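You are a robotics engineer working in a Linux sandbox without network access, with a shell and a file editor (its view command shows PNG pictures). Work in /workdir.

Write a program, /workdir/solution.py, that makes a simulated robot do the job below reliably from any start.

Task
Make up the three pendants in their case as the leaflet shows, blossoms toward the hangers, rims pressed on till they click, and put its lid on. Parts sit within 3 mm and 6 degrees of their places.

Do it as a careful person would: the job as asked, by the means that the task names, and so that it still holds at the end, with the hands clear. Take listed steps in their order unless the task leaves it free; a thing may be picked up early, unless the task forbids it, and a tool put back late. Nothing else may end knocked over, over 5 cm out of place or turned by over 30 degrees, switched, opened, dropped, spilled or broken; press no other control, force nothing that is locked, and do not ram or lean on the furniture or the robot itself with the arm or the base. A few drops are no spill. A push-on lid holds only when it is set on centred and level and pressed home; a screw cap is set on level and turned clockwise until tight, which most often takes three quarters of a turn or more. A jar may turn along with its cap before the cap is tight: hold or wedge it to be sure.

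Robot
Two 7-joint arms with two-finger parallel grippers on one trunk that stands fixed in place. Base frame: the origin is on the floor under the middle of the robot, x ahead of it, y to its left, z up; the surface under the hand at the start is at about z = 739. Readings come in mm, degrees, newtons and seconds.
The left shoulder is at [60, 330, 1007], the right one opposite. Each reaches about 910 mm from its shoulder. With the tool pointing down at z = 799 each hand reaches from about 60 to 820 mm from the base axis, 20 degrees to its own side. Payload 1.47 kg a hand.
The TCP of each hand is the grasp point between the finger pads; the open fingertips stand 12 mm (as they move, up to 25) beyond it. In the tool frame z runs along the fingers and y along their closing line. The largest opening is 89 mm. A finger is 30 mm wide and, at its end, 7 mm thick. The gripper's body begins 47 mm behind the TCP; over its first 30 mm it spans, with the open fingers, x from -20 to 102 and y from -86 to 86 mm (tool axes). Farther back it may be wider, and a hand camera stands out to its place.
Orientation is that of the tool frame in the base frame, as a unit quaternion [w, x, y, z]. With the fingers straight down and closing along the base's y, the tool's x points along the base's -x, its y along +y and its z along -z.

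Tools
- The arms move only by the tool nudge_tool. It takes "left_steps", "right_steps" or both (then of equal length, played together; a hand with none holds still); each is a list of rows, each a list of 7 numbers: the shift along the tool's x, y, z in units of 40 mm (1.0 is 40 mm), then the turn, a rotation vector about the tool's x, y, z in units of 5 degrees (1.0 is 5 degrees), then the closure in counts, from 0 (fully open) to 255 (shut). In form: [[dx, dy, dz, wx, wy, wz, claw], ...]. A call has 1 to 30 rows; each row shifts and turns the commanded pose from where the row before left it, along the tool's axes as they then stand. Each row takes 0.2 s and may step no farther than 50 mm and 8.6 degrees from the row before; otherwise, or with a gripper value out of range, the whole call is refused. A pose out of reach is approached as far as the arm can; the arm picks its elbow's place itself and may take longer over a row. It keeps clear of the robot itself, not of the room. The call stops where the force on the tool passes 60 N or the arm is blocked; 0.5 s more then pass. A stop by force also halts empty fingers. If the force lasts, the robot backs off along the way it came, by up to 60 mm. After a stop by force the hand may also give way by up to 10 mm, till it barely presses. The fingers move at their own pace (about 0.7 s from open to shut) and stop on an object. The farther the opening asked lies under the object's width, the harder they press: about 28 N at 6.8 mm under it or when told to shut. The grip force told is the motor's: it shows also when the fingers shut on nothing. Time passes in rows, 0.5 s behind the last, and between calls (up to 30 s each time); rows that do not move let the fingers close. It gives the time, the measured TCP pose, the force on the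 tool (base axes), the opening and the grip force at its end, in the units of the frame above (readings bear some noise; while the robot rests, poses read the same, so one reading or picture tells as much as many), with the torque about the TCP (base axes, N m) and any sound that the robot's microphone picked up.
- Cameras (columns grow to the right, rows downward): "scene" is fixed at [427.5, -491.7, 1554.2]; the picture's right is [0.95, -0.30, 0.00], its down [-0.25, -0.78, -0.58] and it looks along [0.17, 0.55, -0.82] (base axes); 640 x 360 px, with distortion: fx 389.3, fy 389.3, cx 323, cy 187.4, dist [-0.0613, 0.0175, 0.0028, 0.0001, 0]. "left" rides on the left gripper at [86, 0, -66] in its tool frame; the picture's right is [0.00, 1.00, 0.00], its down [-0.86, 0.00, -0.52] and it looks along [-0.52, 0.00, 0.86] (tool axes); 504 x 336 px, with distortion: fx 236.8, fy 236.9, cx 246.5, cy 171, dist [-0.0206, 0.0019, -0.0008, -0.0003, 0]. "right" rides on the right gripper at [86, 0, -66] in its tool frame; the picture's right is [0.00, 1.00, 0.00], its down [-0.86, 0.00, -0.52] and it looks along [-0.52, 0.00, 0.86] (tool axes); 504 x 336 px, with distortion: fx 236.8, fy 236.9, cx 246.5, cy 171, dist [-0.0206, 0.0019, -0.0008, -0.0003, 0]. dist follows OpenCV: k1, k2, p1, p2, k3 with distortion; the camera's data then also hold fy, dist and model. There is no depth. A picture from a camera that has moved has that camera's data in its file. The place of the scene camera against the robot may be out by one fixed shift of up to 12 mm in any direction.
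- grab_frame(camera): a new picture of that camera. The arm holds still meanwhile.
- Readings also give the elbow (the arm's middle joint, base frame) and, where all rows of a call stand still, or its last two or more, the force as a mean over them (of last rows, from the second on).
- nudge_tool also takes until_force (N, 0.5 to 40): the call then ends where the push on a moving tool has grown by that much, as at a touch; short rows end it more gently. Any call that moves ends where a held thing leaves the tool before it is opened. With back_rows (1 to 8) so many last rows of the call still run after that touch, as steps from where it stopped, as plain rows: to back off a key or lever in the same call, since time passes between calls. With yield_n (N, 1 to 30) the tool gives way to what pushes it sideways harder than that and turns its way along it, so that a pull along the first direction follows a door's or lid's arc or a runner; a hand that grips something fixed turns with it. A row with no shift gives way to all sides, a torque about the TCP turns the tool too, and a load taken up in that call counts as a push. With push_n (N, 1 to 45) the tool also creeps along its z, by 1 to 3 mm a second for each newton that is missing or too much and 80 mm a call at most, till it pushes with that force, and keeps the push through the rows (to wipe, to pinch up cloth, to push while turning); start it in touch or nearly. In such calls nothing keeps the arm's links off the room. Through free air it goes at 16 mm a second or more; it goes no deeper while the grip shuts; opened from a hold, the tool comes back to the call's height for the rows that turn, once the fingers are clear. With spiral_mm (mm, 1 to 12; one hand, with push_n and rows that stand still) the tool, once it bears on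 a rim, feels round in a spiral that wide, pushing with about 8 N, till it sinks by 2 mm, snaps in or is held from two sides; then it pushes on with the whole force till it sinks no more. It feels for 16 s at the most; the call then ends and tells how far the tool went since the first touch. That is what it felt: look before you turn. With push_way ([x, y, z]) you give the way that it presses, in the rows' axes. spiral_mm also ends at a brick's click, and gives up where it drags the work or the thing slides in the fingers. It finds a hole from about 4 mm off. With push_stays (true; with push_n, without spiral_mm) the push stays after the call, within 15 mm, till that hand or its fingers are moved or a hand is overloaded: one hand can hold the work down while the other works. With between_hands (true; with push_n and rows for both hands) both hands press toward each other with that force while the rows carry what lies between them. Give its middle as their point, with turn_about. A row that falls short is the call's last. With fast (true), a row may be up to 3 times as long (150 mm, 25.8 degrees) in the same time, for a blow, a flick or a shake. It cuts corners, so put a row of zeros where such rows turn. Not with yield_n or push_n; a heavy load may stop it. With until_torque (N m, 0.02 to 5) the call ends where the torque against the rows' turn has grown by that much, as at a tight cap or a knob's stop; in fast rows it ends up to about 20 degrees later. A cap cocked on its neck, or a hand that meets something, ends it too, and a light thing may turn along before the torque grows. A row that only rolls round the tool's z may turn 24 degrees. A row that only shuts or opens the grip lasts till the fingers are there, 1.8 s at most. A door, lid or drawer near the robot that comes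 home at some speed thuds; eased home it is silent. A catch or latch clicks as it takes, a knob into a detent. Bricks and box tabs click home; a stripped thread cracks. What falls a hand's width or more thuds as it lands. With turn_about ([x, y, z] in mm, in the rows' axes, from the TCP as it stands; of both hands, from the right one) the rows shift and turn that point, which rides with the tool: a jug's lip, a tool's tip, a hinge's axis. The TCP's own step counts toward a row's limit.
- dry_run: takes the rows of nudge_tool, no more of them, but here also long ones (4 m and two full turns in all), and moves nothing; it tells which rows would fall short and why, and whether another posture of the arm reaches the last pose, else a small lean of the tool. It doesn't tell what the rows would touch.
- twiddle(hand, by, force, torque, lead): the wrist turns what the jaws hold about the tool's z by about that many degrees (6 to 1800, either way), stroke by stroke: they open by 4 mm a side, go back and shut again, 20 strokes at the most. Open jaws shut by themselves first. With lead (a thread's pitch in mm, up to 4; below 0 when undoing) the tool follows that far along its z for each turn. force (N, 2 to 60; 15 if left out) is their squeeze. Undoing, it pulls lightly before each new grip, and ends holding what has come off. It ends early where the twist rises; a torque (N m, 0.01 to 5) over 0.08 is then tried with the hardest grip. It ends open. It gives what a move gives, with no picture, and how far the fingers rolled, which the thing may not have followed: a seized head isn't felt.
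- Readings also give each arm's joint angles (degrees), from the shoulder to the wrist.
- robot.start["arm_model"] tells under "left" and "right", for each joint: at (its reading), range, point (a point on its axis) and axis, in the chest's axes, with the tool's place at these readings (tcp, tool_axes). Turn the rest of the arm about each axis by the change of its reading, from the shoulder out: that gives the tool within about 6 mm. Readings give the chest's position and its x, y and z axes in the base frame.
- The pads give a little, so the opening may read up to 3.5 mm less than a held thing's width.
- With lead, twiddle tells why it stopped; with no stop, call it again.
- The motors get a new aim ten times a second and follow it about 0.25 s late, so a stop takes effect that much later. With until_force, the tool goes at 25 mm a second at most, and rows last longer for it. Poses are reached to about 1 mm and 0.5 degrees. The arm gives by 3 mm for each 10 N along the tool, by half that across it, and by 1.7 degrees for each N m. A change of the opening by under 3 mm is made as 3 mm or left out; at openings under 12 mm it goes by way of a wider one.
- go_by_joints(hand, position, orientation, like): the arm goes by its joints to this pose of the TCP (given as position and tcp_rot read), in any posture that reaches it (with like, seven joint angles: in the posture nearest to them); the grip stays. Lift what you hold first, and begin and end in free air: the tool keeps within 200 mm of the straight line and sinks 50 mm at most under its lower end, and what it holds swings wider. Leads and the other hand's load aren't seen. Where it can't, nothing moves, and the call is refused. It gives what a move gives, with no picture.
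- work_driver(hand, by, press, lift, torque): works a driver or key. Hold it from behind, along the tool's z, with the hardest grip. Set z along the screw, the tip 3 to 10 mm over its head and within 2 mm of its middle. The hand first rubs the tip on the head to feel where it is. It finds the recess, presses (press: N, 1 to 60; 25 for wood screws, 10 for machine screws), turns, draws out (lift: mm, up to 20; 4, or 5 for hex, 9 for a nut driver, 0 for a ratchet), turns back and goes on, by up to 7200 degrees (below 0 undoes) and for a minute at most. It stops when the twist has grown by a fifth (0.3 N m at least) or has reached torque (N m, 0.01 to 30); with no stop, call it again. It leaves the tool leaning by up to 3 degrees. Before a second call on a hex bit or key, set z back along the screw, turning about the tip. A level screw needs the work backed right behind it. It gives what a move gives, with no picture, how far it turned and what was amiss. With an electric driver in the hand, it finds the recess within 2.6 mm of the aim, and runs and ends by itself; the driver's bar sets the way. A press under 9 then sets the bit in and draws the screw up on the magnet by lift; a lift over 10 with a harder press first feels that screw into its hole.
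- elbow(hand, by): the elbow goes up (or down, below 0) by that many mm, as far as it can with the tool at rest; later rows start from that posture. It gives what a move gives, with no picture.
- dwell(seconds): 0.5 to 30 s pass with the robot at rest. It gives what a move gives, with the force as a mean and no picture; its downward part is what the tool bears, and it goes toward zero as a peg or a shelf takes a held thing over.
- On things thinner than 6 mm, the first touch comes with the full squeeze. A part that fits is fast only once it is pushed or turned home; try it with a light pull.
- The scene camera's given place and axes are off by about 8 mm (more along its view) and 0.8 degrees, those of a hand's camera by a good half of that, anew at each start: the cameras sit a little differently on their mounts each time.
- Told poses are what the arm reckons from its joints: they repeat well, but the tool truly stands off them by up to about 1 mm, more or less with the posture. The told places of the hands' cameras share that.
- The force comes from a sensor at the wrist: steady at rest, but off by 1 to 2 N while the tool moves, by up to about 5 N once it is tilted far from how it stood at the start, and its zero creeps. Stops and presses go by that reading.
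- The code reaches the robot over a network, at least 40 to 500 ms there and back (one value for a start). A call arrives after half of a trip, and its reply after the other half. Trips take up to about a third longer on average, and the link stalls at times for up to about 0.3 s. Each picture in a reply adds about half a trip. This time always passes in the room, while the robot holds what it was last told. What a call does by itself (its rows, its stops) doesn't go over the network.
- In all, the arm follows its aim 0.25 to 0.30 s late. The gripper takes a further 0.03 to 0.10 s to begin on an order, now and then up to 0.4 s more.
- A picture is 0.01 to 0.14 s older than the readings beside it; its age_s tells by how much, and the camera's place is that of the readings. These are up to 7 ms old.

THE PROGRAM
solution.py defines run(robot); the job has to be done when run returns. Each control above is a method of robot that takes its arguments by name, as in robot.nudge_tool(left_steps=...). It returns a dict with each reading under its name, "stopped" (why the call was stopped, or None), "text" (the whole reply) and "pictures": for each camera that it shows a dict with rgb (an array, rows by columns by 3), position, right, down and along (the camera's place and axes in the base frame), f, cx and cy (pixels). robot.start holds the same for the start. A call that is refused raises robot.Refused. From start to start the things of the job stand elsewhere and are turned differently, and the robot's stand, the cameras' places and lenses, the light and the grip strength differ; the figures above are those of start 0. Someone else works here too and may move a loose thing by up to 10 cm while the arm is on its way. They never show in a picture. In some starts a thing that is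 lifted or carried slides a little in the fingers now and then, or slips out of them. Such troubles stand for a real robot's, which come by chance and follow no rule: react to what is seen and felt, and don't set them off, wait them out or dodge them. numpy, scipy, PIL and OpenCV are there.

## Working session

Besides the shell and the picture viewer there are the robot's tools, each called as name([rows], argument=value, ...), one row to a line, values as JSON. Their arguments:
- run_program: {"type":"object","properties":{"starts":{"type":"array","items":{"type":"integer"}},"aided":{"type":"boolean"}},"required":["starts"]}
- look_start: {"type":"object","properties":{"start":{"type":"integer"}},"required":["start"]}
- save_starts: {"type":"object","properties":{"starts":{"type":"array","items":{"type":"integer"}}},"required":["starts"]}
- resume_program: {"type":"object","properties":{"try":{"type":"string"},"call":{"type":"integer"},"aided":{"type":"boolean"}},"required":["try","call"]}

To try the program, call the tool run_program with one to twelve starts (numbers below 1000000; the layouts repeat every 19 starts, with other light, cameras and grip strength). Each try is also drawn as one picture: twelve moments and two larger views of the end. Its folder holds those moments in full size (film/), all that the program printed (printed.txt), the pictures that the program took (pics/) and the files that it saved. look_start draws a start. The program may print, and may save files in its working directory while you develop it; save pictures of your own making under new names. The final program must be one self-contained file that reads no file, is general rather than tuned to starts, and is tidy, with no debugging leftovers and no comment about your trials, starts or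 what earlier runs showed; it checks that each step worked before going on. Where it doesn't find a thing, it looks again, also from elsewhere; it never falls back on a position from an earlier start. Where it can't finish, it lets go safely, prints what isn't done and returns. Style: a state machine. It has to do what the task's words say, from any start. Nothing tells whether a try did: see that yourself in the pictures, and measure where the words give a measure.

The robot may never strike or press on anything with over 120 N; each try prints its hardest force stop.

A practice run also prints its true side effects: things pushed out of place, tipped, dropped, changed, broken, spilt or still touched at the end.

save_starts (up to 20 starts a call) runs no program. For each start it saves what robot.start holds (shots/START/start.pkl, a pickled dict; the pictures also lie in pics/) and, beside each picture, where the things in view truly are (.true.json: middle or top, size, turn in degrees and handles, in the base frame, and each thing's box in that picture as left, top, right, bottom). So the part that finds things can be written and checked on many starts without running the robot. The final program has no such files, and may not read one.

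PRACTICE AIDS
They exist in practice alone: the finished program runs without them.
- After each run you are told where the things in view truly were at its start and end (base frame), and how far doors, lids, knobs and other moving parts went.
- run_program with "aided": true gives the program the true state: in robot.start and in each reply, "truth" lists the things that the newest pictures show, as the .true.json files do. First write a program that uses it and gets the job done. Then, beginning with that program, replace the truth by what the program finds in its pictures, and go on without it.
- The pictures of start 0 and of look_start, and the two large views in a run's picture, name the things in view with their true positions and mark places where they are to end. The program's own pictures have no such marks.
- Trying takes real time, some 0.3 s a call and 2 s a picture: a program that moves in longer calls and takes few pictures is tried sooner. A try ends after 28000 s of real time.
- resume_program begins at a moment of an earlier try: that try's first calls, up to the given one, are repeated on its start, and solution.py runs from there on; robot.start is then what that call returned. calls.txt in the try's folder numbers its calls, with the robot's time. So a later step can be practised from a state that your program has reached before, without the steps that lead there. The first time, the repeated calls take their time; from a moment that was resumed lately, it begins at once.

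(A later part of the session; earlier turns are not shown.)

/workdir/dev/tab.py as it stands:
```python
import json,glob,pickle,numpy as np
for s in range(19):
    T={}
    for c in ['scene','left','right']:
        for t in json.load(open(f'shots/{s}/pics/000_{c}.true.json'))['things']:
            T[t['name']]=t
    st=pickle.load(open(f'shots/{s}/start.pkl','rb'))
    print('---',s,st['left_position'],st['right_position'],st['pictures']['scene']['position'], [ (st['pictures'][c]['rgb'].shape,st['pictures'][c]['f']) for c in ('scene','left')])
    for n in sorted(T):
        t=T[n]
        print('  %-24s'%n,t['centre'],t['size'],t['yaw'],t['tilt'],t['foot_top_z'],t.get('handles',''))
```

View /workdir/view/sc0.png

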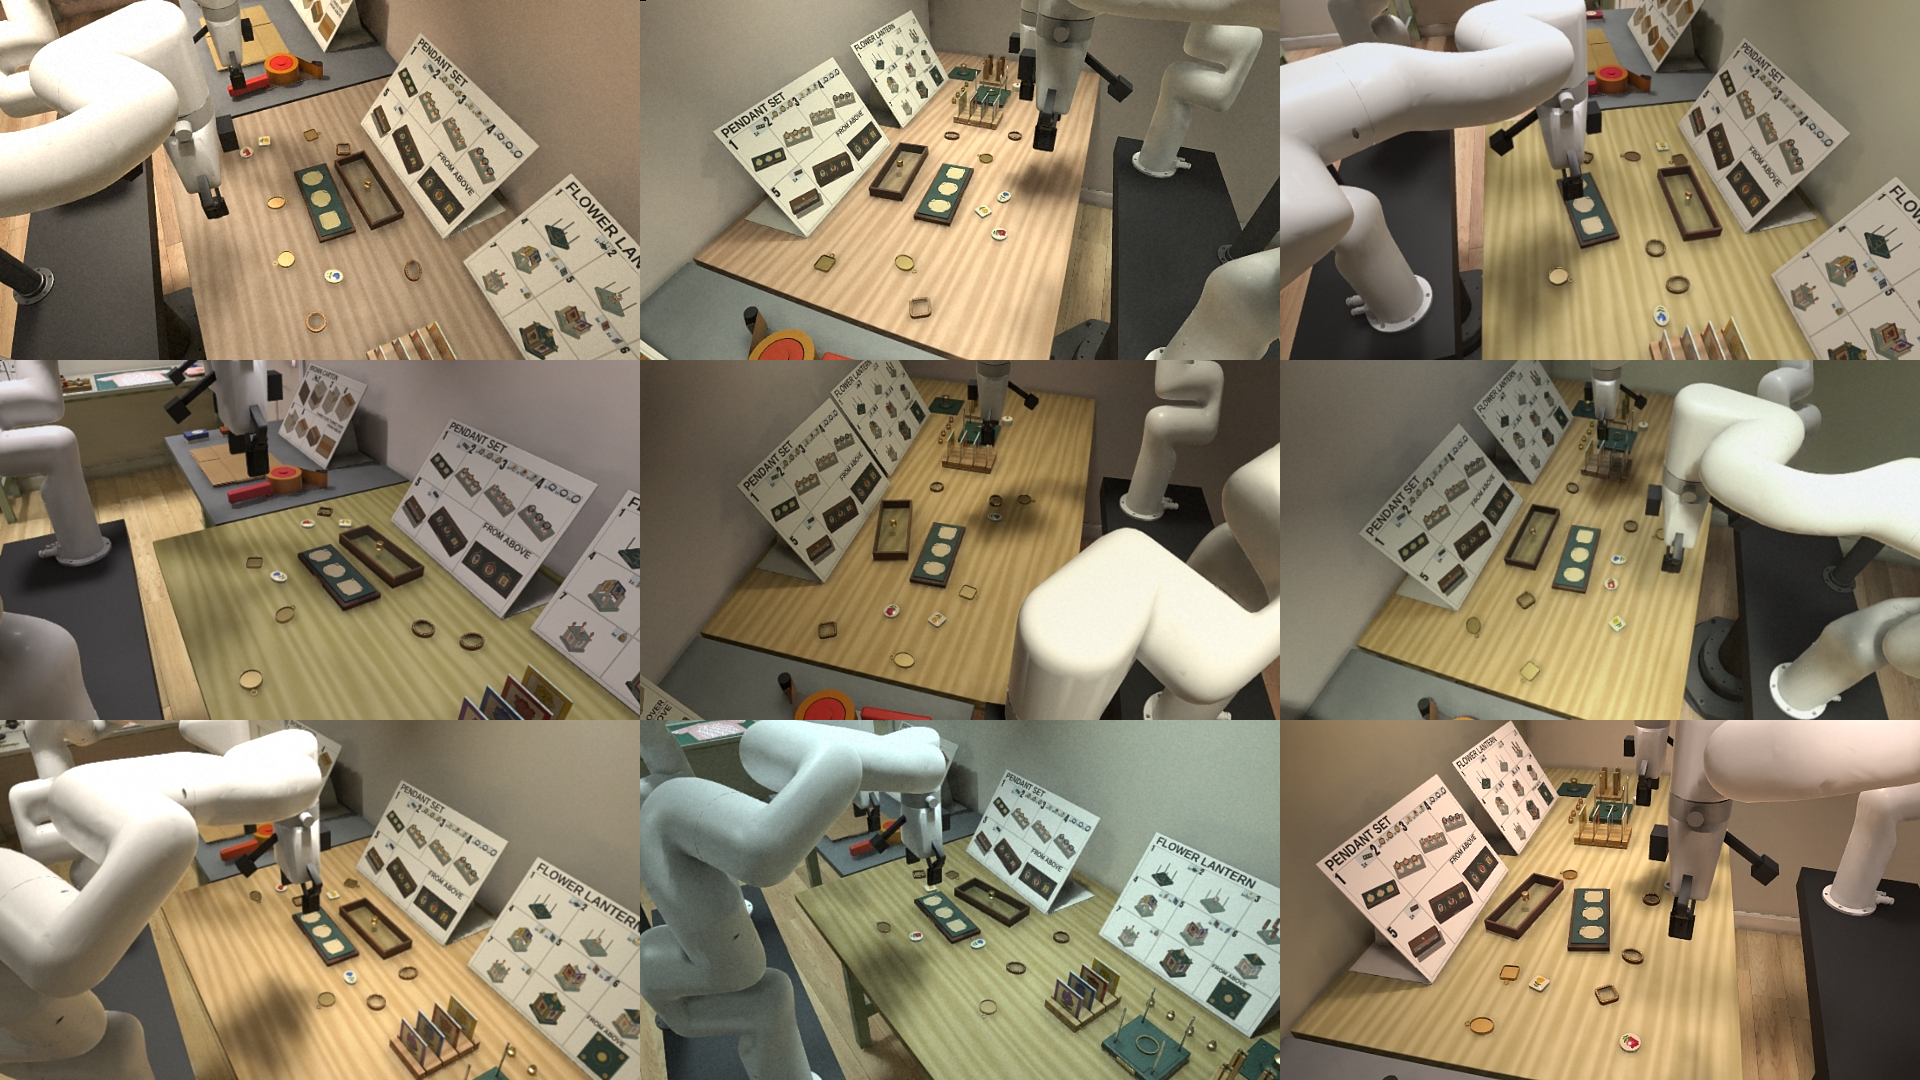

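View /workdir/view/sc1.png

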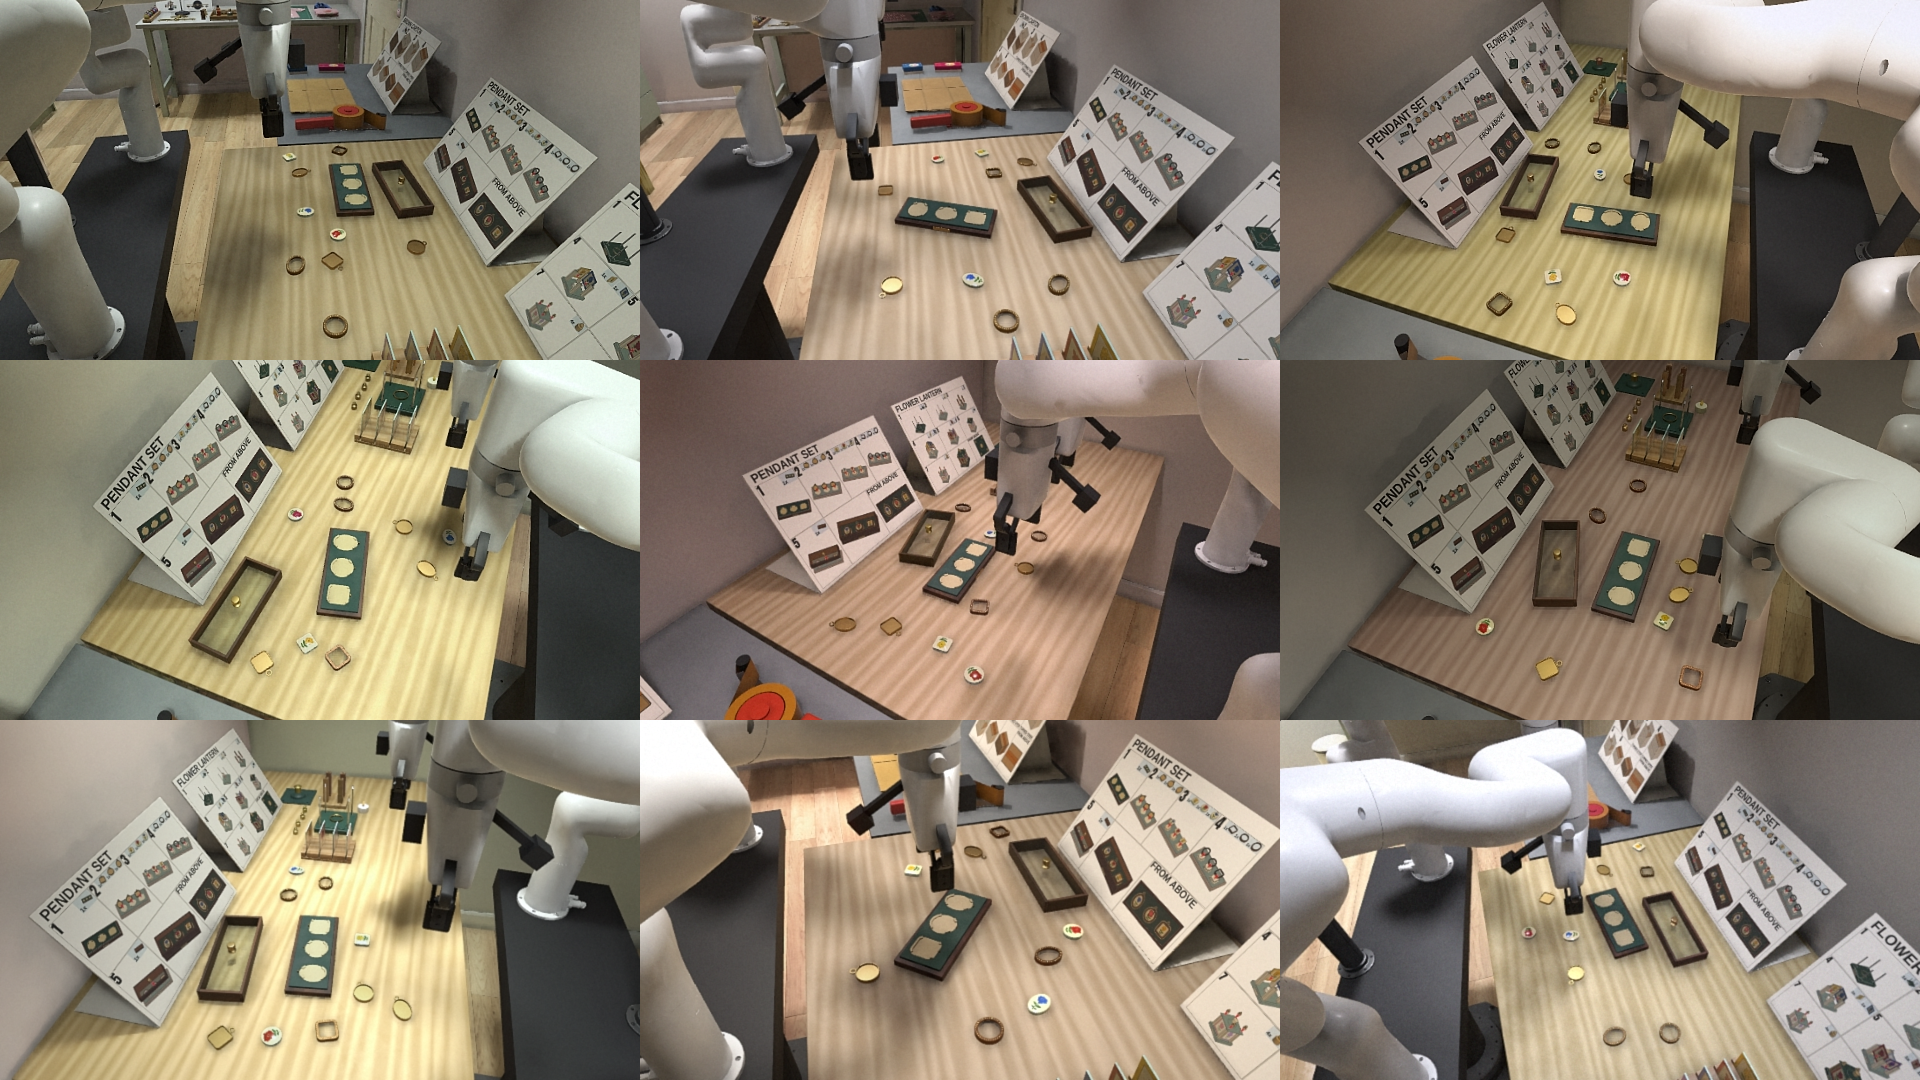

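```bash
cd /workdir; python3 dev/tab.py | grep -v -e 'pane' | tail -68 | cut -c1-110
```

```text
  round brass setting      [488.0, -48.0, 737.0] [39.0, 52.0, 8.0] -101.0 0 [733.0, 741.0] 
  round bronze rim         [502.0, -192.0, 738.0] [44.0, 44.0, 9.0] -92.0 0 [733.0, 742.0] 
  round picture glass      [445.0, 284.0, 739.0] [36.0, 36.0, 11.0] 61.0 0 [733.0, 745.0] 
  square brass setting     [644.0, 266.0, 737.0] [36.0, 48.0, 8.0] 74.0 0 [733.0, 741.0] 
  square bronze rim        [518.0, 124.0, 738.0] [40.0, 40.0, 9.0] -159.0 0 [733.0, 742.0] 
  square picture glass     [532.0, 252.0, 739.0] [32.0, 32.0, 11.0] 8.0 0 [733.0, 745.0] 
--- 14 [415.9, 203.9, 1038.2] [411.4, -211.3, 1055.0] [ 506.9  551.8 1543. ] [((360, 640, 3), 438.1), ((336, 5
  glazed case lid          [753.0, -18.0, 763.0] [226.0, 93.0, 49.0] -76.0 0 [738.0, 787.0] 
  oval brass setting       [467.0, -7.0, 742.0] [36.0, 60.0, 8.0] 132.0 0 [738.0, 747.0] 
  oval bronze rim          [705.0, -188.0, 743.0] [40.0, 52.0, 10.0] -134.0 0 [738.0, 748.0] 
  oval picture glass       [420.0, -178.0, 744.0] [32.0, 44.0, 12.0] 70.0 0 [738.0, 750.0] 
  pendant case             [592.0, -27.0, 751.0] [229.0, 96.0, 26.0] -94.0 0 [738.0, 765.0] 
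  round brass setting      [468.0, -88.0, 742.0] [41.0, 54.0, 8.0] -107.0 0 [738.0, 747.0] 
  round bronze rim         [628.0, -322.0, 743.0] [46.0, 46.0, 10.0] 109.0 0 [738.0, 748.0] 
  round picture glass      [849.0, 178.0, 744.0] [37.0, 37.0, 12.0] -5.0 0 [738.0, 750.0] 
  square brass setting     [690.0, 227.0, 742.0] [38.0, 51.0, 8.0] 132.0 0 [738.0, 747.0] 
  square bronze rim        [422.0, 180.0, 743.0] [42.0, 42.0, 10.0] 176.0 0 [738.0, 748.0] 
  square picture glass     [494.0, 71.0, 744.0] [34.0, 34.0, 12.0] 164.0 0 [738.0, 750.0] 
--- 15 [358.5, 158.2, 1093.2] [448.6, -226.1, 1047.5] [ 390.5  585.9 1428.4] [((360, 640, 3), 408.5), ((336, 5
  glazed case lid          [749.0, 47.0, 767.0] [226.0, 93.0, 49.0] -79.0 0 [742.0, 791.0] 
  oval brass setting       [375.0, 82.0, 747.0] [36.0, 60.0, 8.0] -154.0 0 [742.0, 751.0] 
  oval bronze rim          [622.0, -266.0, 747.0] [40.0, 52.0, 10.0] -168.0 0 [742.0, 752.0] 
  oval picture glass       [716.0, -301.0, 748.0] [32.0, 44.0, 12.0] -86.0 0 [742.0, 754.0] 
  pendant case             [580.0, -11.0, 755.0] [229.0, 96.0, 26.0] -80.0 0 [742.0, 769.0] 
  round brass setting      [457.0, 62.0, 747.0] [41.0, 54.0, 8.0] -152.0 0 [742.0, 751.0] 
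  round bronze rim         [703.0, -193.0, 747.0] [46.0, 46.0, 10.0] 78.0 0 [742.0, 752.0] 
  round picture glass      [600.0, 208.0, 748.0] [37.0, 37.0, 12.0] -50.0 0 [742.0, 754.0] 
  square brass setting     [689.0, 230.0, 747.0] [38.0, 50.0, 8.0] 150.0 0 [742.0, 751.0] 
  square bronze rim        [504.0, 170.0, 747.0] [42.0, 42.0, 10.0] -159.0 0 [742.0, 752.0] 
  square picture glass     [485.0, -80.0, 748.0] [34.0, 34.0, 12.0] -83.0 0 [742.0, 754.0] 
--- 16 [451.0, 102.9, 1035.1] [439.8, -251.4, 985.3] [ 337.7 -772.3 1361.1] [((360, 640, 3), 473.1), ((336, 50
  glazed case lid          [733.0, -28.0, 766.0] [227.0, 93.0, 49.0] 88.0 0 [742.0, 791.0] 
  oval brass setting       [613.0, 101.0, 746.0] [36.0, 61.0, 8.0] -143.0 0 [742.0, 750.0] 
  oval bronze rim          [641.0, -256.0, 747.0] [40.0, 52.0, 10.0] -86.0 0 [742.0, 751.0] 
  oval picture glass       [582.0, -353.0, 748.0] [32.0, 44.0, 12.0] -62.0 0 [742.0, 754.0] 
  pendant case             [480.0, -144.0, 755.0] [230.0, 97.0, 26.0] -130.0 0 [742.0, 768.0] 
  red tape gun             [600.0, 354.0, 771.0] [307.0, 125.0, 58.0] 4.0 0 [742.0, 800.0] [[509.0, 330.0, 771
  round brass setting      [316.0, -206.0, 746.0] [41.0, 54.0, 8.0] 61.0 0 [742.0, 750.0] 
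  round bronze rim         [488.0, -379.0, 747.0] [46.0, 46.0, 10.0] 20.0 0 [742.0, 751.0] 
  round picture glass      [713.0, -210.0, 748.0] [37.0, 37.0, 12.0] -106.0 0 [742.0, 754.0] 
  square brass setting     [521.0, 149.0, 746.0] [38.0, 51.0, 8.0] 150.0 0 [742.0, 750.0] 
  square bronze rim        [699.0, 175.0, 747.0] [42.0, 42.0, 10.0] -167.0 0 [742.0, 751.0] 
  square picture glass     [458.0, 69.0, 748.0] [34.0, 34.0, 12.0] 62.0 0 [742.0, 754.0] 
--- 17 [432.7, 166.1, 1047.6] [438.9, -146.3, 1043.4] [ 400.  -623.6 1537.4] [((360, 640, 3), 377.9), ((336, 5
  glazed case lid          [711.0, -57.0, 765.0] [221.0, 91.0, 48.0] 95.0 0 [741.0, 789.0] 
  oval brass setting       [582.0, 202.0, 745.0] [35.0, 59.0, 8.0] -142.0 0 [741.0, 749.0] 
  oval bronze rim          [493.0, -312.0, 746.0] [39.0, 51.0, 9.0] -83.0 0 [741.0, 750.0] 
  oval picture glass       [443.0, -25.0, 747.0] [31.0, 43.0, 12.0] 87.0 0 [741.0, 753.0] 
  pendant case             [567.0, -2.0, 754.0] [224.0, 94.0, 26.0] -81.0 0 [741.0, 767.0] 
  red tape gun             [560.0, 441.0, 770.0] [307.0, 125.0, 58.0] 11.0 0 [741.0, 799.0] [[472.0, 406.0, 77
  round brass setting      [434.0, -144.0, 745.0] [40.0, 53.0, 8.0] 146.0 0 [741.0, 749.0] 
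  round bronze rim         [612.0, -330.0, 746.0] [45.0, 45.0, 9.0] -86.0 0 [741.0, 750.0] 
  round picture glass      [335.0, 7.0, 747.0] [36.0, 36.0, 12.0] 179.0 0 [741.0, 753.0] 
  square brass setting     [399.0, 127.0, 745.0] [37.0, 49.0, 8.0] -36.0 0 [741.0, 749.0] 
  square bronze rim        [708.0, 172.0, 746.0] [41.0, 41.0, 9.0] 84.0 0 [741.0, 750.0] 
  square picture glass     [715.0, 291.0, 747.0] [33.0, 33.0, 12.0] 125.0 0 [741.0, 753.0] 
--- 18 [387.6, 253.1, 1082.2] [373.8, -117.2, 1074.0] [ 293.6  838.2 1836.8] [((360, 640, 3), 473.1), ((336, 5
  glazed case lid          [787.0, 130.0, 767.0] [213.0, 88.0, 46.0] -94.0 0 [744.0, 790.0] 
  oval brass setting       [548.0, 358.0, 748.0] [34.0, 57.0, 8.0] -56.0 0 [744.0, 752.0] 
  oval bronze rim          [522.0, -199.0, 749.0] [38.0, 49.0, 9.0] 101.0 0 [744.0, 753.0] 
  oval picture glass       [676.0, -53.0, 750.0] [30.0, 41.0, 11.0] 157.0 0 [744.0, 755.0] 
  pendant case             [644.0, 131.0, 757.0] [216.0, 91.0, 25.0] -87.0 0 [744.0, 769.0] 
  round brass setting      [402.0, -25.0, 748.0] [39.0, 51.0, 8.0] 141.0 0 [744.0, 752.0] 
  round bronze rim         [531.0, 7.0, 749.0] [43.0, 43.0, 9.0] 85.0 0 [744.0, 753.0] 
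  round picture glass      [533.0, 107.0, 750.0] [35.0, 35.0, 11.0] 123.0 0 [744.0, 755.0] 
  square brass setting     [819.0, 308.0, 748.0] [36.0, 48.0, 8.0] 41.0 0 [744.0, 752.0] 
  square bronze rim        [728.0, 289.0, 749.0] [39.0, 39.0, 9.0] -34.0 0 [744.0, 753.0] 
  square picture glass     [500.0, 211.0, 750.0] [32.0, 32.0, 11.0] 163.0 0 [744.0, 755.0] 
```

```bash
cd /workdir; cat > dev/base.py <<'E'
import numpy as np, pickle, os, time
from scipy.spatial.transform import Rotation as Rot
import cv2

def qmat(q):
    return Rot.from_quat([q[1], q[2], q[3], q[0]]).as_matrix()
DOWN = np.diag([-1., 1., -1.])
def rz(a): return Rot.from_euler('z', a, degrees=True).as_matrix()
def ry(a): return Rot.from_euler('y', a, degrees=True).as_matrix()
def down(yaw, pitch=0): return rz(yaw) @ ry(pitch) @ DOWN

class Arm:
    def __init__(s, robot, hand, st):
        s.r, s.h, s.st = robot, hand, st
        s.claw = 0
    @property
    def p(s): return np.array(s.st['last'][s.h + '_position'], float)
    @property
    def R(s): return qmat(s.st['last'][s.h + '_tcp_rot'])
    def rows(s, p, R, step=45., turn=8., claw=None):
        claw = s.claw if claw is None else claw
        p0, R0 = s.p, s.R
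        rv = Rot.from_matrix(R0.T @ R).as_rotvec(degrees=True)
        n = max(1, int(np.ceil(max(np.linalg.norm(p - p0) / step, np.linalg.norm(rv) / turn))))
        out = []
        Rk = R0
        dR = Rot.from_rotvec(rv / n, degrees=True).as_matrix()
        for k in range(n):
            out.append([*map(float, Rk.T @ (p - p0) / n / 40), *map(float, rv / n / 5), claw])
            Rk = Rk @ dR
        return out
    def send(s, rows, **kw):
        while rows:
            t = time.time()
            o = s.r.nudge_tool(**{s.h + '_steps': rows[:30]}, **kw)
            s.st['last'] = o
            rows = rows[30:]
        return o
    def go(s, p, R, step=45., turn=8., claw=None, **kw):
        if claw is not None: s.claw = claw
        p = np.array(p, float)
        o = s.send(s.rows(p, R, step, turn), **kw)
        print(s.h, 'go', np.round(p, 1), 'err', np.round(s.p - p, 2), np.round(Rot.from_matrix(s.R @ R.T).as_rotvec(degrees=True), 2), o['stopped'], o['clock'], list(o.get('pictures', {})))
        return o
E
cat > dev/e1.py <<'E'
def run(robot):
    print(os.getcwd(), os.listdir('.'), os.path.exists('/workdir/dev/base.py'))
    st = {'last': robot.start}
    L, R = Arm(robot, 'left', st), Arm(robot, 'right', st)
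    T = {t['name']: t for t in robot.start['truth']}
    print(robot.start['truth'][0])
    L.go([400, 400, 1000], down(0))
    o = R.go([620, -20, 1000], down(0, -30))
    print(o['text'])
    o = robot.grab_frame(camera='right'); print(o['text'], o.keys())
    for y in (70, -70):
        R.go([790, y, 960], down(0, -35)); robot.grab_frame(camera='right')
    c = np.array(T['pendant case']['centre'])
    R.go([c[0], c[1], 950], down(0))
    R.go([c[0] + 20, c[1], 830], down(0)); robot.grab_frame(camera='right')
    R.go([c[0] + 50, c[1], 820], down(0, 20)); robot.grab_frame(camera='right')
    c = np.array(T['glazed case lid']['centre'])
    R.go([c[0] + 10, c[1], 850], down(0)); robot.grab_frame(camera='right')
    for n in ['oval brass setting', 'round brass setting', 'oval picture glass', 'round bronze rim']:
        c = np.array(T[n]['centre'])
        R.go([c[0] + 20, c[1], 850], down(0))
        R.go([c[0] + 20, c[1], 775], down(0)); robot.grab_frame(camera='right')
        R.go([c[0] + 20, c[1], 850], down(0))
    R.go([400, -300, 1000], down(0))
    for n in ['round picture glass', 'square picture glass', 'square brass setting', 'square bronze rim']:
        c = np.array(T[n]['centre'])
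        L.go([c[0] + 20, c[1], 850], down(0))
        L.go([c[0] + 20, c[1], 800 if 'rim' in n else 775], down(0)); robot.grab_frame(camera='left')
        L.go([c[0] + 20, c[1], 850], down(0))
E
cat dev/base.py dev/e1.py > solution.py
```

```text
(no output)
```

run_program(starts=[0], aided=true)

```text
start 0: the program ran to its end; ended at 64 s after 47 calls; force stops 0; side effects: none; picture: runs/003_start0/film.png
truly, at the start (base frame, mm): pendant case middle [591.0, 15.0, 751.0], turned -89.0 degrees; oval brass setting middle [484.0, 48.0, 743.0], turned -98.0 degrees; oval picture glass middle [553.0, -183.0, 744.0], turned -114.0 degrees; round brass setting middle [456.0, -110.0, 743.0], turned 94.0 degrees; round picture glass middle [439.0, 236.0, 744.0], turned -178.0 degrees; square brass setting middle [634.0, 245.0, 743.0], turned -83.0 degrees; square picture glass middle [495.0, 261.0, 744.0], turned -100.0 degrees; glazed case lid middle [710.0, 13.0, 762.0], turned -84.0 degrees; oval bronze rim middle [728.0, -224.0, 743.0], turned 156.0 degrees; round bronze rim middle [486.0, -266.0, 743.0], turned -9.0 degrees; square bronze rim middle [699.0, 164.0, 743.0], turned -107.0 degrees; red tape gun middle [582.0, 516.0, 768.0], turned 9.0 degrees
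truly, at the end (base frame, mm): pendant case middle [591.0, 15.0, 751.0], turned -89.0 degrees; oval brass setting middle [484.0, 48.0, 743.0], turned -98.0 degrees; oval picture glass middle [553.0, -183.0, 744.0], turned -114.0 degrees; round brass setting middle [456.0, -110.0, 743.0], turned 94.0 degrees; round picture glass middle [439.0, 236.0, 744.0], turned -178.0 degrees; square brass setting middle [634.0, 245.0, 743.0], turned -83.0 degrees; square picture glass middle [495.0, 261.0, 744.0], turned -100.0 degrees; glazed case lid middle [710.0, 13.0, 762.0], turned -84.0 degrees; oval bronze rim middle [728.0, -224.0, 743.0], turned 156.0 degrees; round bronze rim middle [486.0, -266.0, 743.0], turned -9.0 degrees; square bronze rim middle [699.0, 164.0, 743.0], turned -107.0 degrees; pendant leaflet middle [900.0, 45.0, 871.0], turned -83.0 degrees; purple painted pane middle [580.0, -404.0, 786.0], turned -86.0 degrees; blue painted pane middle [619.0, -401.0, 786.0], turned -86.0 degrees; red painted pane middle [658.0, -399.0, 786.0], turned -86.0 degrees; pane rack middle [639.0, -400.0, 751.0], turned -86.0 degrees
truly, parts that move: brown carton right bottom flap turns from 90 (shut) to 0 (open) degrees: -0 at the start, -0 to -0 on the way, -0 at the end; brown carton back bottom flap turns from 90 (shut) to 0 (open) degrees: 0 at the start, 0 to 0 on the way, 0 at the end; brown carton right wall turns from 90 (shut) to 0 (open) degrees: 2 at the start, 2 to 2 on the way, 2 at the end; brown carton back wall turns from 90 (shut) to 0 (open) degrees: 178 at the start, 178 to 178 on the way, 178 at the end
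ext', 'taken', 'truth', 'pictures'])
right go [790.  70. 960.] err [-7.4 -1.6  5.8] [ 0.29 -0.17 -0.15] None 6.5 []
right go [790. -70. 960.] err [ 1.5 -1.6 -1.9] [ 0.04 -0.17  0.25] None 9.0 []
right go [591.  15. 950.] err [-0.6  0.9 -0.1] [-0.11  0.    0.  ] None 11.6 []
right go [611.  15. 830.] err [-0.2  0.   0.4] [-0.11  0.11 -0.11] None 13.8 []
right go [641.  15. 820.] err [-8.9  0.3  3.1] [-0.11 -6.33  0.02] None 15.8 []
right go [720.  13. 850.] err [-84.    1.  -25.2] [ 0.23 13.1   0.11] None 17.6 []
right go [504.  48. 850.] err [-0.1  0.1 -1.3] [-0.23 -0.23 -0.23] None 20.8 []
right go [504.  48. 775.] err [0.8 0.4 1.6] [ 0.    0.23 -0.11] None 22.1 []
right go [504.  48. 850.] err [-0.7 -0.4 -0.9] [ 0.    0.23 -0.11] None 24.1 []
right go [ 476. -110.  850.] err [ 0.7 -0.5 -1. ] [ 0.11 -0.23  0.46] None 25.9 []
right go [ 476. -110.  775.] err [0.4 0.2 1.3] [ 0.   -0.23  0.  ] None 27.1 []
right go [ 476. -110.  850.] err [-1.  0. -1.] [-0.23  0.11 -0.11] None 28.9 []
right go [ 573. -183.  850.] err [ 0.3  0.9 -0.3] [ 0.23  0.11 -0.11] None 31.2 []
right go [ 573. -183.  775.] err [ 0.4 -1.2  0.8] [ 0.   -0.11 -0.11] None 33.2 []
right go [ 573. -183.  850.] err [-0.6  0.5 -0.9] [0.   0.   0.34] None 35.0 []
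right go [ 506. -266.  850.] err [-0.5  0.8  0.3] [0. 0. 0.] None 36.5 []
right go [ 506. -266.  775.] err [ 1.1 -0.4  0.5] [-0.11  0.11 -0.11] None 37.8 []
right go [ 506. -266.  850.] err [-0.9 -0.8  0.2] [ 0.    0.   -0.11] None 39.6 []
right go [ 400. -300. 1000.] err [ 0.1 -0.1 -0.2] [ 0.23 -0.34  0.11] None 41.5 []
left go [459. 236. 850.] err [ 0.   1.4 -0.8] [0.46 0.23 0.  ] None 43.6 []
left go [459. 236. 775.] err [ 0.3 -1.6  0.4] [-0.23  0.   -0.11] None 44.8 []
left go [459. 236. 850.] err [-0.3  1.  -0.6] [-0.23 -0.23  0.  ] None 46.6 []
left go [515. 261. 850.] err [0.6 0.2 0.2] [0.46 0.34 0.34] None 48.0 []
left go [515. 261. 775.] err [ 0.1 -0.9  0.3] [-0.11 -0.23 -0.23] None 49.4 []
left go [515. 261. 850.] err [-0.7  1.2  0.3] [ 0.   -0.11 -0.11] None 51.3 []
left go [654. 245. 850.] err [ 0.6  0.6 -0.4] [ 0.    0.   -0.11] None 53.8 []
left go [654. 245. 775.] err [-0.6 -1.   0.1] [0.   0.23 0.34] None 55.0 []
left go [654. 245. 850.] err [-0.3  0.6 -0.5] [-0.11 -0.11 -0.23] None 57.5 []
left go [719. 164. 850.] err [0.5 1.1 1.3] [ 0.23 -0.11  0.  ] None 59.8 []
left go [719. 164. 800.] err [ 0.1 -1.7 -1.1] [-0.23  0.34  0.34] None 61.9 []
left go [719. 164. 850.] err [-0.3 -0.1  0.4] [ 0.11 -0.34  0.  ] None 63.7 []
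```

```bash
cd /workdir; ls runs/003_start0 runs/003_start0/pics; head -c 2500 runs/003_start0/printed.txt; sed -n 1,22p runs/003_start0/calls.txt | cut -c1-250
```

```text
runs/003_start0:
calls.txt
film
film.png
pics
printed.txt
solution.py

runs/003_start0/pics:
000_left.json
000_left.png
000_right.json
000_right.png
000_scene.json
000_scene.png
003_right.json
003_right.png
006_right.json
006_right.png
008_right.json
008_right.png
012_right.json
012_right.png
014_right.json
014_right.png
017_right.json
017_right.png
020_right.json
020_right.png
025_right.json
025_right.png
030_right.json
030_right.png
035_right.json
035_right.png
041_left.json
041_left.png
046_left.json
046_left.png
051_left.json
051_left.png
056_left.json
056_left.png
/workdir/runs/003_start0 ['.link', 'solution.py', 'printed.txt', 'pics'] True
{'name': 'pendant case', 'centre': [591.0, 15.0, 751.0], 'size': [218.0, 92.0, 25.0], 'yaw': -89.0, 'tilt': 0, 'foot_top_z': [739.0, 764.0]}
left go [ 400.  400. 1000.] err [-0.5  0.   0.8] [-0.34 -0.34  0.  ] None 1.5 []
right go [ 620.  -20. 1000.] err [ 0.3 -0.5 -0.8] [-0.22  0.34 -0.06] None 3.9 []
clock: 3.9
left_position: [399.5, 400.1, 999.9]
left_tcp_rot: [0.001, 0.0, 1.0, -0.001]
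left_wrist_force: [0.0, 0.1, 0.1]
left_torque: [-0.01, 0.0, 0.0]
left_grip_width: 88.8
left_grip_force: 0.1
left_joint angles: [66.6, -57.4, -54.8, 132.1, -43.5, 89.8, -150.7]
left_elbow: [7.9, 559.0, 1190.1]
right_position: [620.3, -20.5, 999.2]
right_tcp_rot: [0.256, 0.0, 0.967, -0.002]
right_wrist_force: [-0.7, 0.3, 0.0]
right_torque: [-0.06, -0.09, -0.03]
right_grip_width: 88.8
right_grip_force: 0.0
right_joint angles: [51.7, 16.2, -21.1, 102.2, -16.2, 38.5, -136.8]
right_elbow: [154.9, -241.1, 1275.1]
right joints allow a turn about the tool's z of: [360.0, -40.0]
chest position: [0.1, 0.0, 1007.0]
chest axes: [[1.0, 0.0001, 0.0], [-0.0001, 1.0, 0.0], [0.0, 0.0, 1.0]]
taken dict_keys(['stopped', 'text', 'taken', 'truth', 'pictures'])
right go [790.  70. 960.] err [-7.4 -1.6  5.8] [ 0.29 -0.17 -0.15] None 6.5 []
right go [790. -70. 960.] err [ 1.5 -1.6 -1.9] [ 0.04 -0.17  0.25] None 9.0 []
right go [591.  15. 950.] err [-0.6  0.9 -0.1] [-0.11  0.    0.  ] None 11.6 []
right go [611.  15. 830.] err [-0.2  0.   0.4] [-0.11  0.11 -0.11] None 13.8 []
right go [641.  15. 820.] err [-8.9  0.3  3.1] [-0.11 -6.33  0.02] None 15.8 []
right go [720.  13. 850.] err [-84.    1.  -25.2] [ 0.23 13.1   0.11] None 17.6 []
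right go [504.  48. 850.] err [-0.1  0.1 -1.3] [-0.23 -0.23 -0.23] None 20.8 []
right go [504.  48. 775.] err [0.8 0.4 1.6] [ 0.    0.23 -0.11] None 22.1 []
right go [504.  48. 850.] err [-0.7 -0.4 -0.9] [ 0.    0.23 -0.11] None 24.1 []
right go [ 476. -110.  850.] err [ 0.7 -0.5 -1. ] [ 0.11 -0.23  0.46] None 25.9 []
right go [ 476. -110.  775.] err [0.4 0.2 1.3] [ 0.   -0.23  0.  ] None 27.1 []
right go [ 476. -110.  850.] err [-1.  0. -1.] [-0.23  0.11 -0.11] None 28.9 []
right go [ 573. -183.  850.] err [ 0.3  0.9 -0.3] [ 0.23  0.11 -0.11] None 31.2 []
right go [ 573. -183.  775.] err [ 0.4 -1.2  0.8] [ 0.   -0.11 -0.11] None 33.2 []
right go [ 573. -183.  850.] err [-0.6  0.5 -0.9] [0.   0.   0.34] None 35.0 []
right go [ 506. -266.  850.] err [-0.5  0.8  0.3] [0. 0. 0.] None 36.5 []
1 1.5 s nudge_tool
2 3.9 s nudge_tool
3 4.3 s grab_frame
4 6.5 s nudge_tool
5 6.9 s grab_frame
6 9.0 s nudge_tool
7 9.5 s grab_frame
8 11.6 s nudge_tool
9 13.8 s nudge_tool
10 14.2 s grab_frame
11 15.8 s nudge_tool
12 16.2 s grab_frame
13 17.6 s nudge_tool
14 17.9 s grab_frame
15 20.8 s nudge_tool
16 22.1 s nudge_tool
17 22.5 s grab_frame
18 24.1 s nudge_tool
19 25.9 s nudge_tool
20 27.1 s nudge_tool
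21 27.5 s grab_frame
22 28.9 s nudge_tool
```

View /workdir/runs/003_start0/film.png

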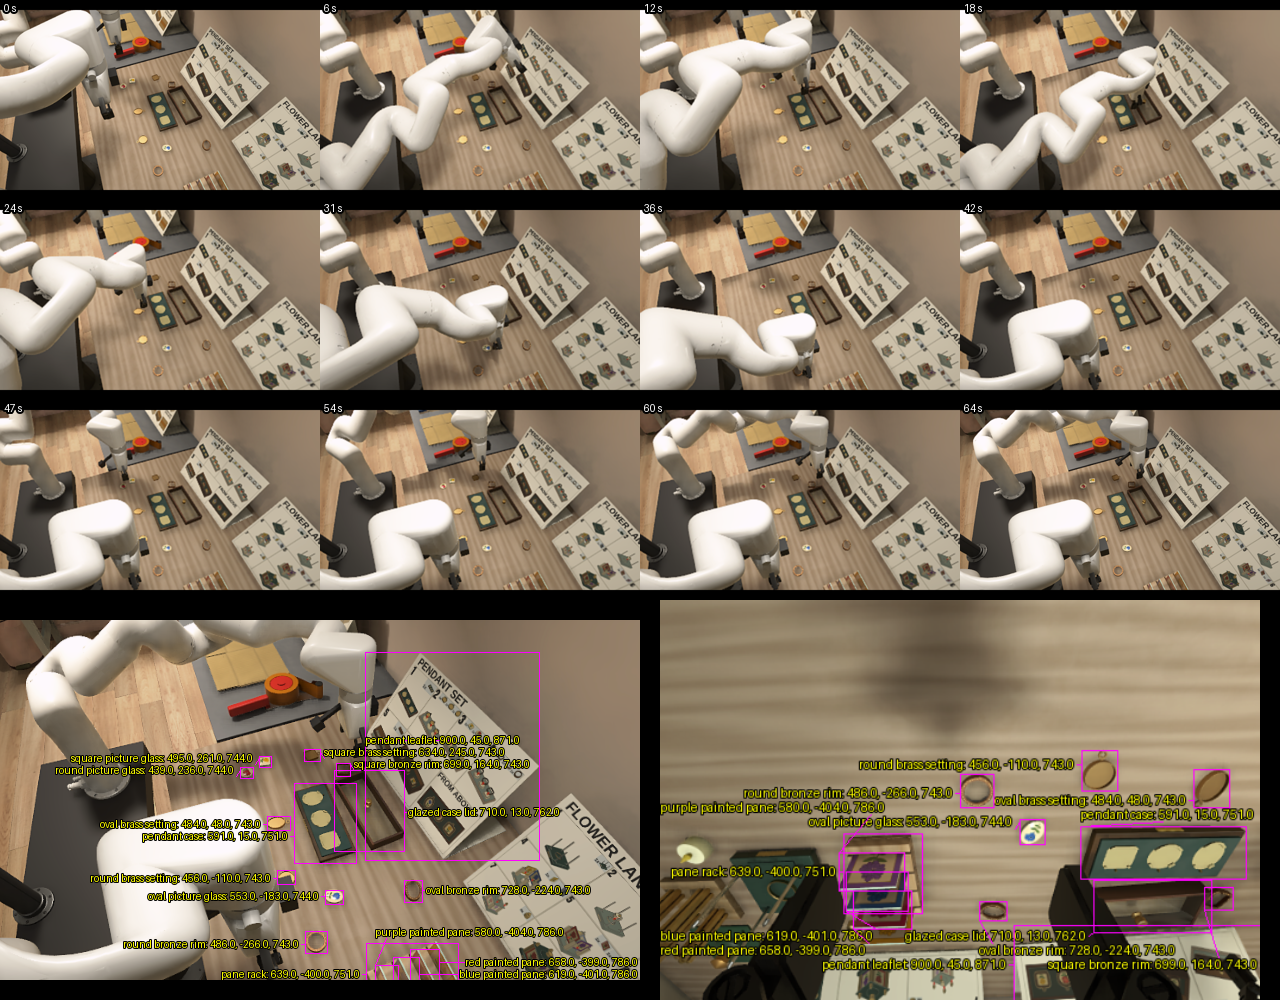

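```bash
cd /workdir; cat > dev/mos.py <<'E'
import cv2,numpy as np,sys
def mosaic(ims,cols,out=None):
    h=max(i.shape[0] for i in ims); w=max(i.shape[1] for i in ims)
    rows=(len(ims)+cols-1)//cols
    M=np.zeros((rows*h,cols*w,3),np.uint8)
    for k,i in enumerate(ims):
        if i.ndim==2: i=cv2.cvtColor(i,cv2.COLOR_GRAY2BGR)
        M[k//cols*h:k//cols*h+i.shape[0],k%cols*w:k%cols*w+i.shape[1]]=i
    if out: cv2.imwrite(out,M)
    return M
if __name__=='__main__':
    out,cols,sc=sys.argv[1],int(sys.argv[2]),float(sys.argv[3])
    mosaic([cv2.resize(cv2.imread(f),None,fx=sc,fy=sc,interpolation=cv2.INTER_CUBIC) for f in sys.argv[4:]],cols,out)
E
python3 -c "
import cv2,sys
sys.path.insert(0,'dev')
from mos import *
mosaic([cv2.resize(cv2.imread(f'runs/003_start0/pics/{k}_right.png')[::-1,::-1],None,fx=1.9,fy=1.9,interpolation=cv2.INTER_CUBIC) for k in ['006','008']],2,'view/a.png')
"
```

```text
(no output)
```

View /workdir/view/a.png

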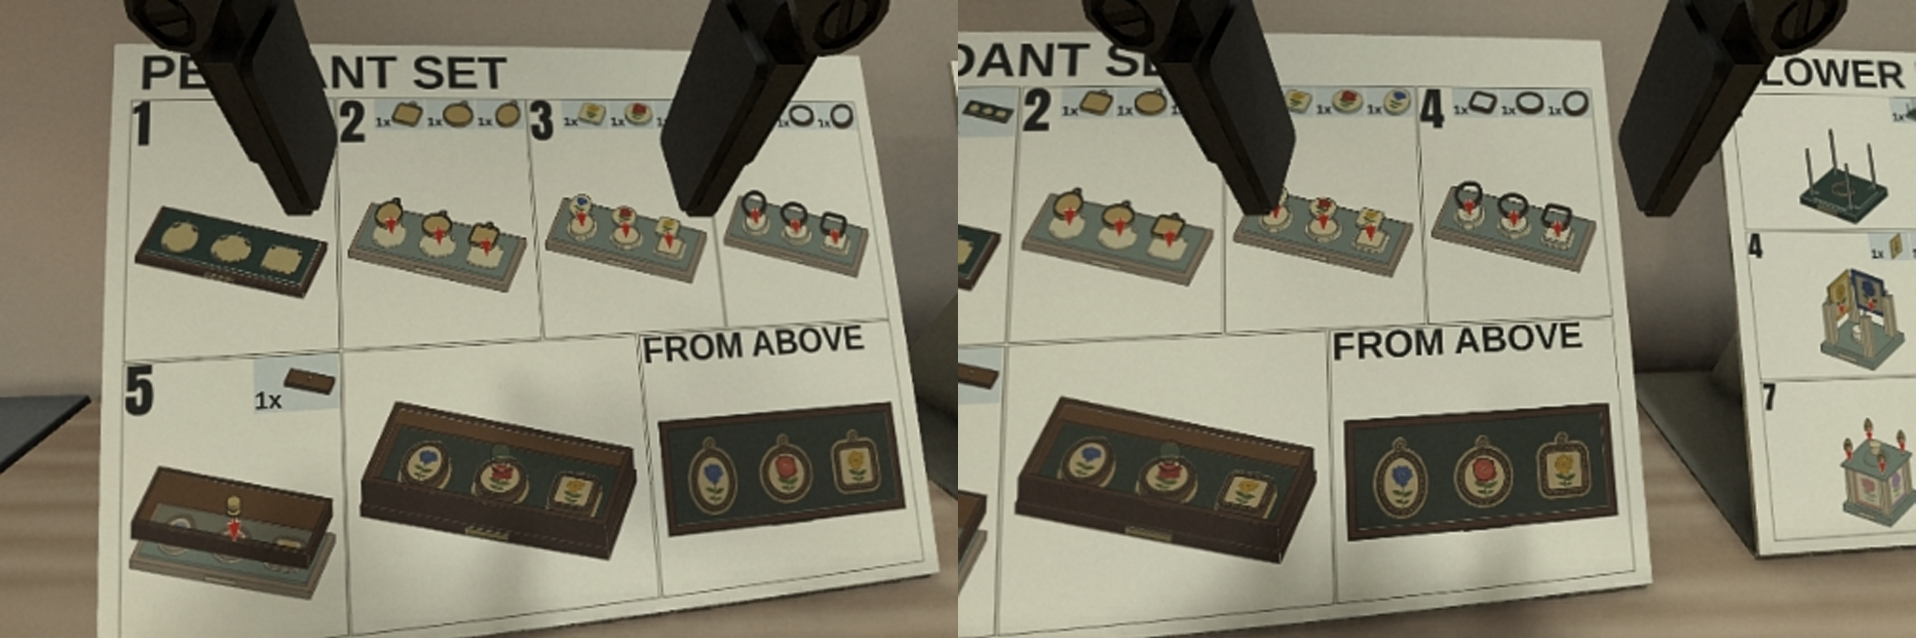

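```bash
cd /workdir; P=runs/003_start0/pics; python3 dev/mos.py view/a.png 2 1.8 $P/012_right.png $P/014_right.png; python3 -c "
import cv2,sys
sys.path.insert(0,'dev')
from mos import *
P='runs/003_start0/pics/'
mosaic([cv2.resize(cv2.imread(P+k+'.png')[90:250,170:330],None,fx=3,fy=3,interpolation=cv2.INTER_CUBIC) for k in ['020_right','025_right','030_right','035_right','041_left','046_left','051_left','056_left']],4,'view/b.png')
"
```

```text
(no output)
```

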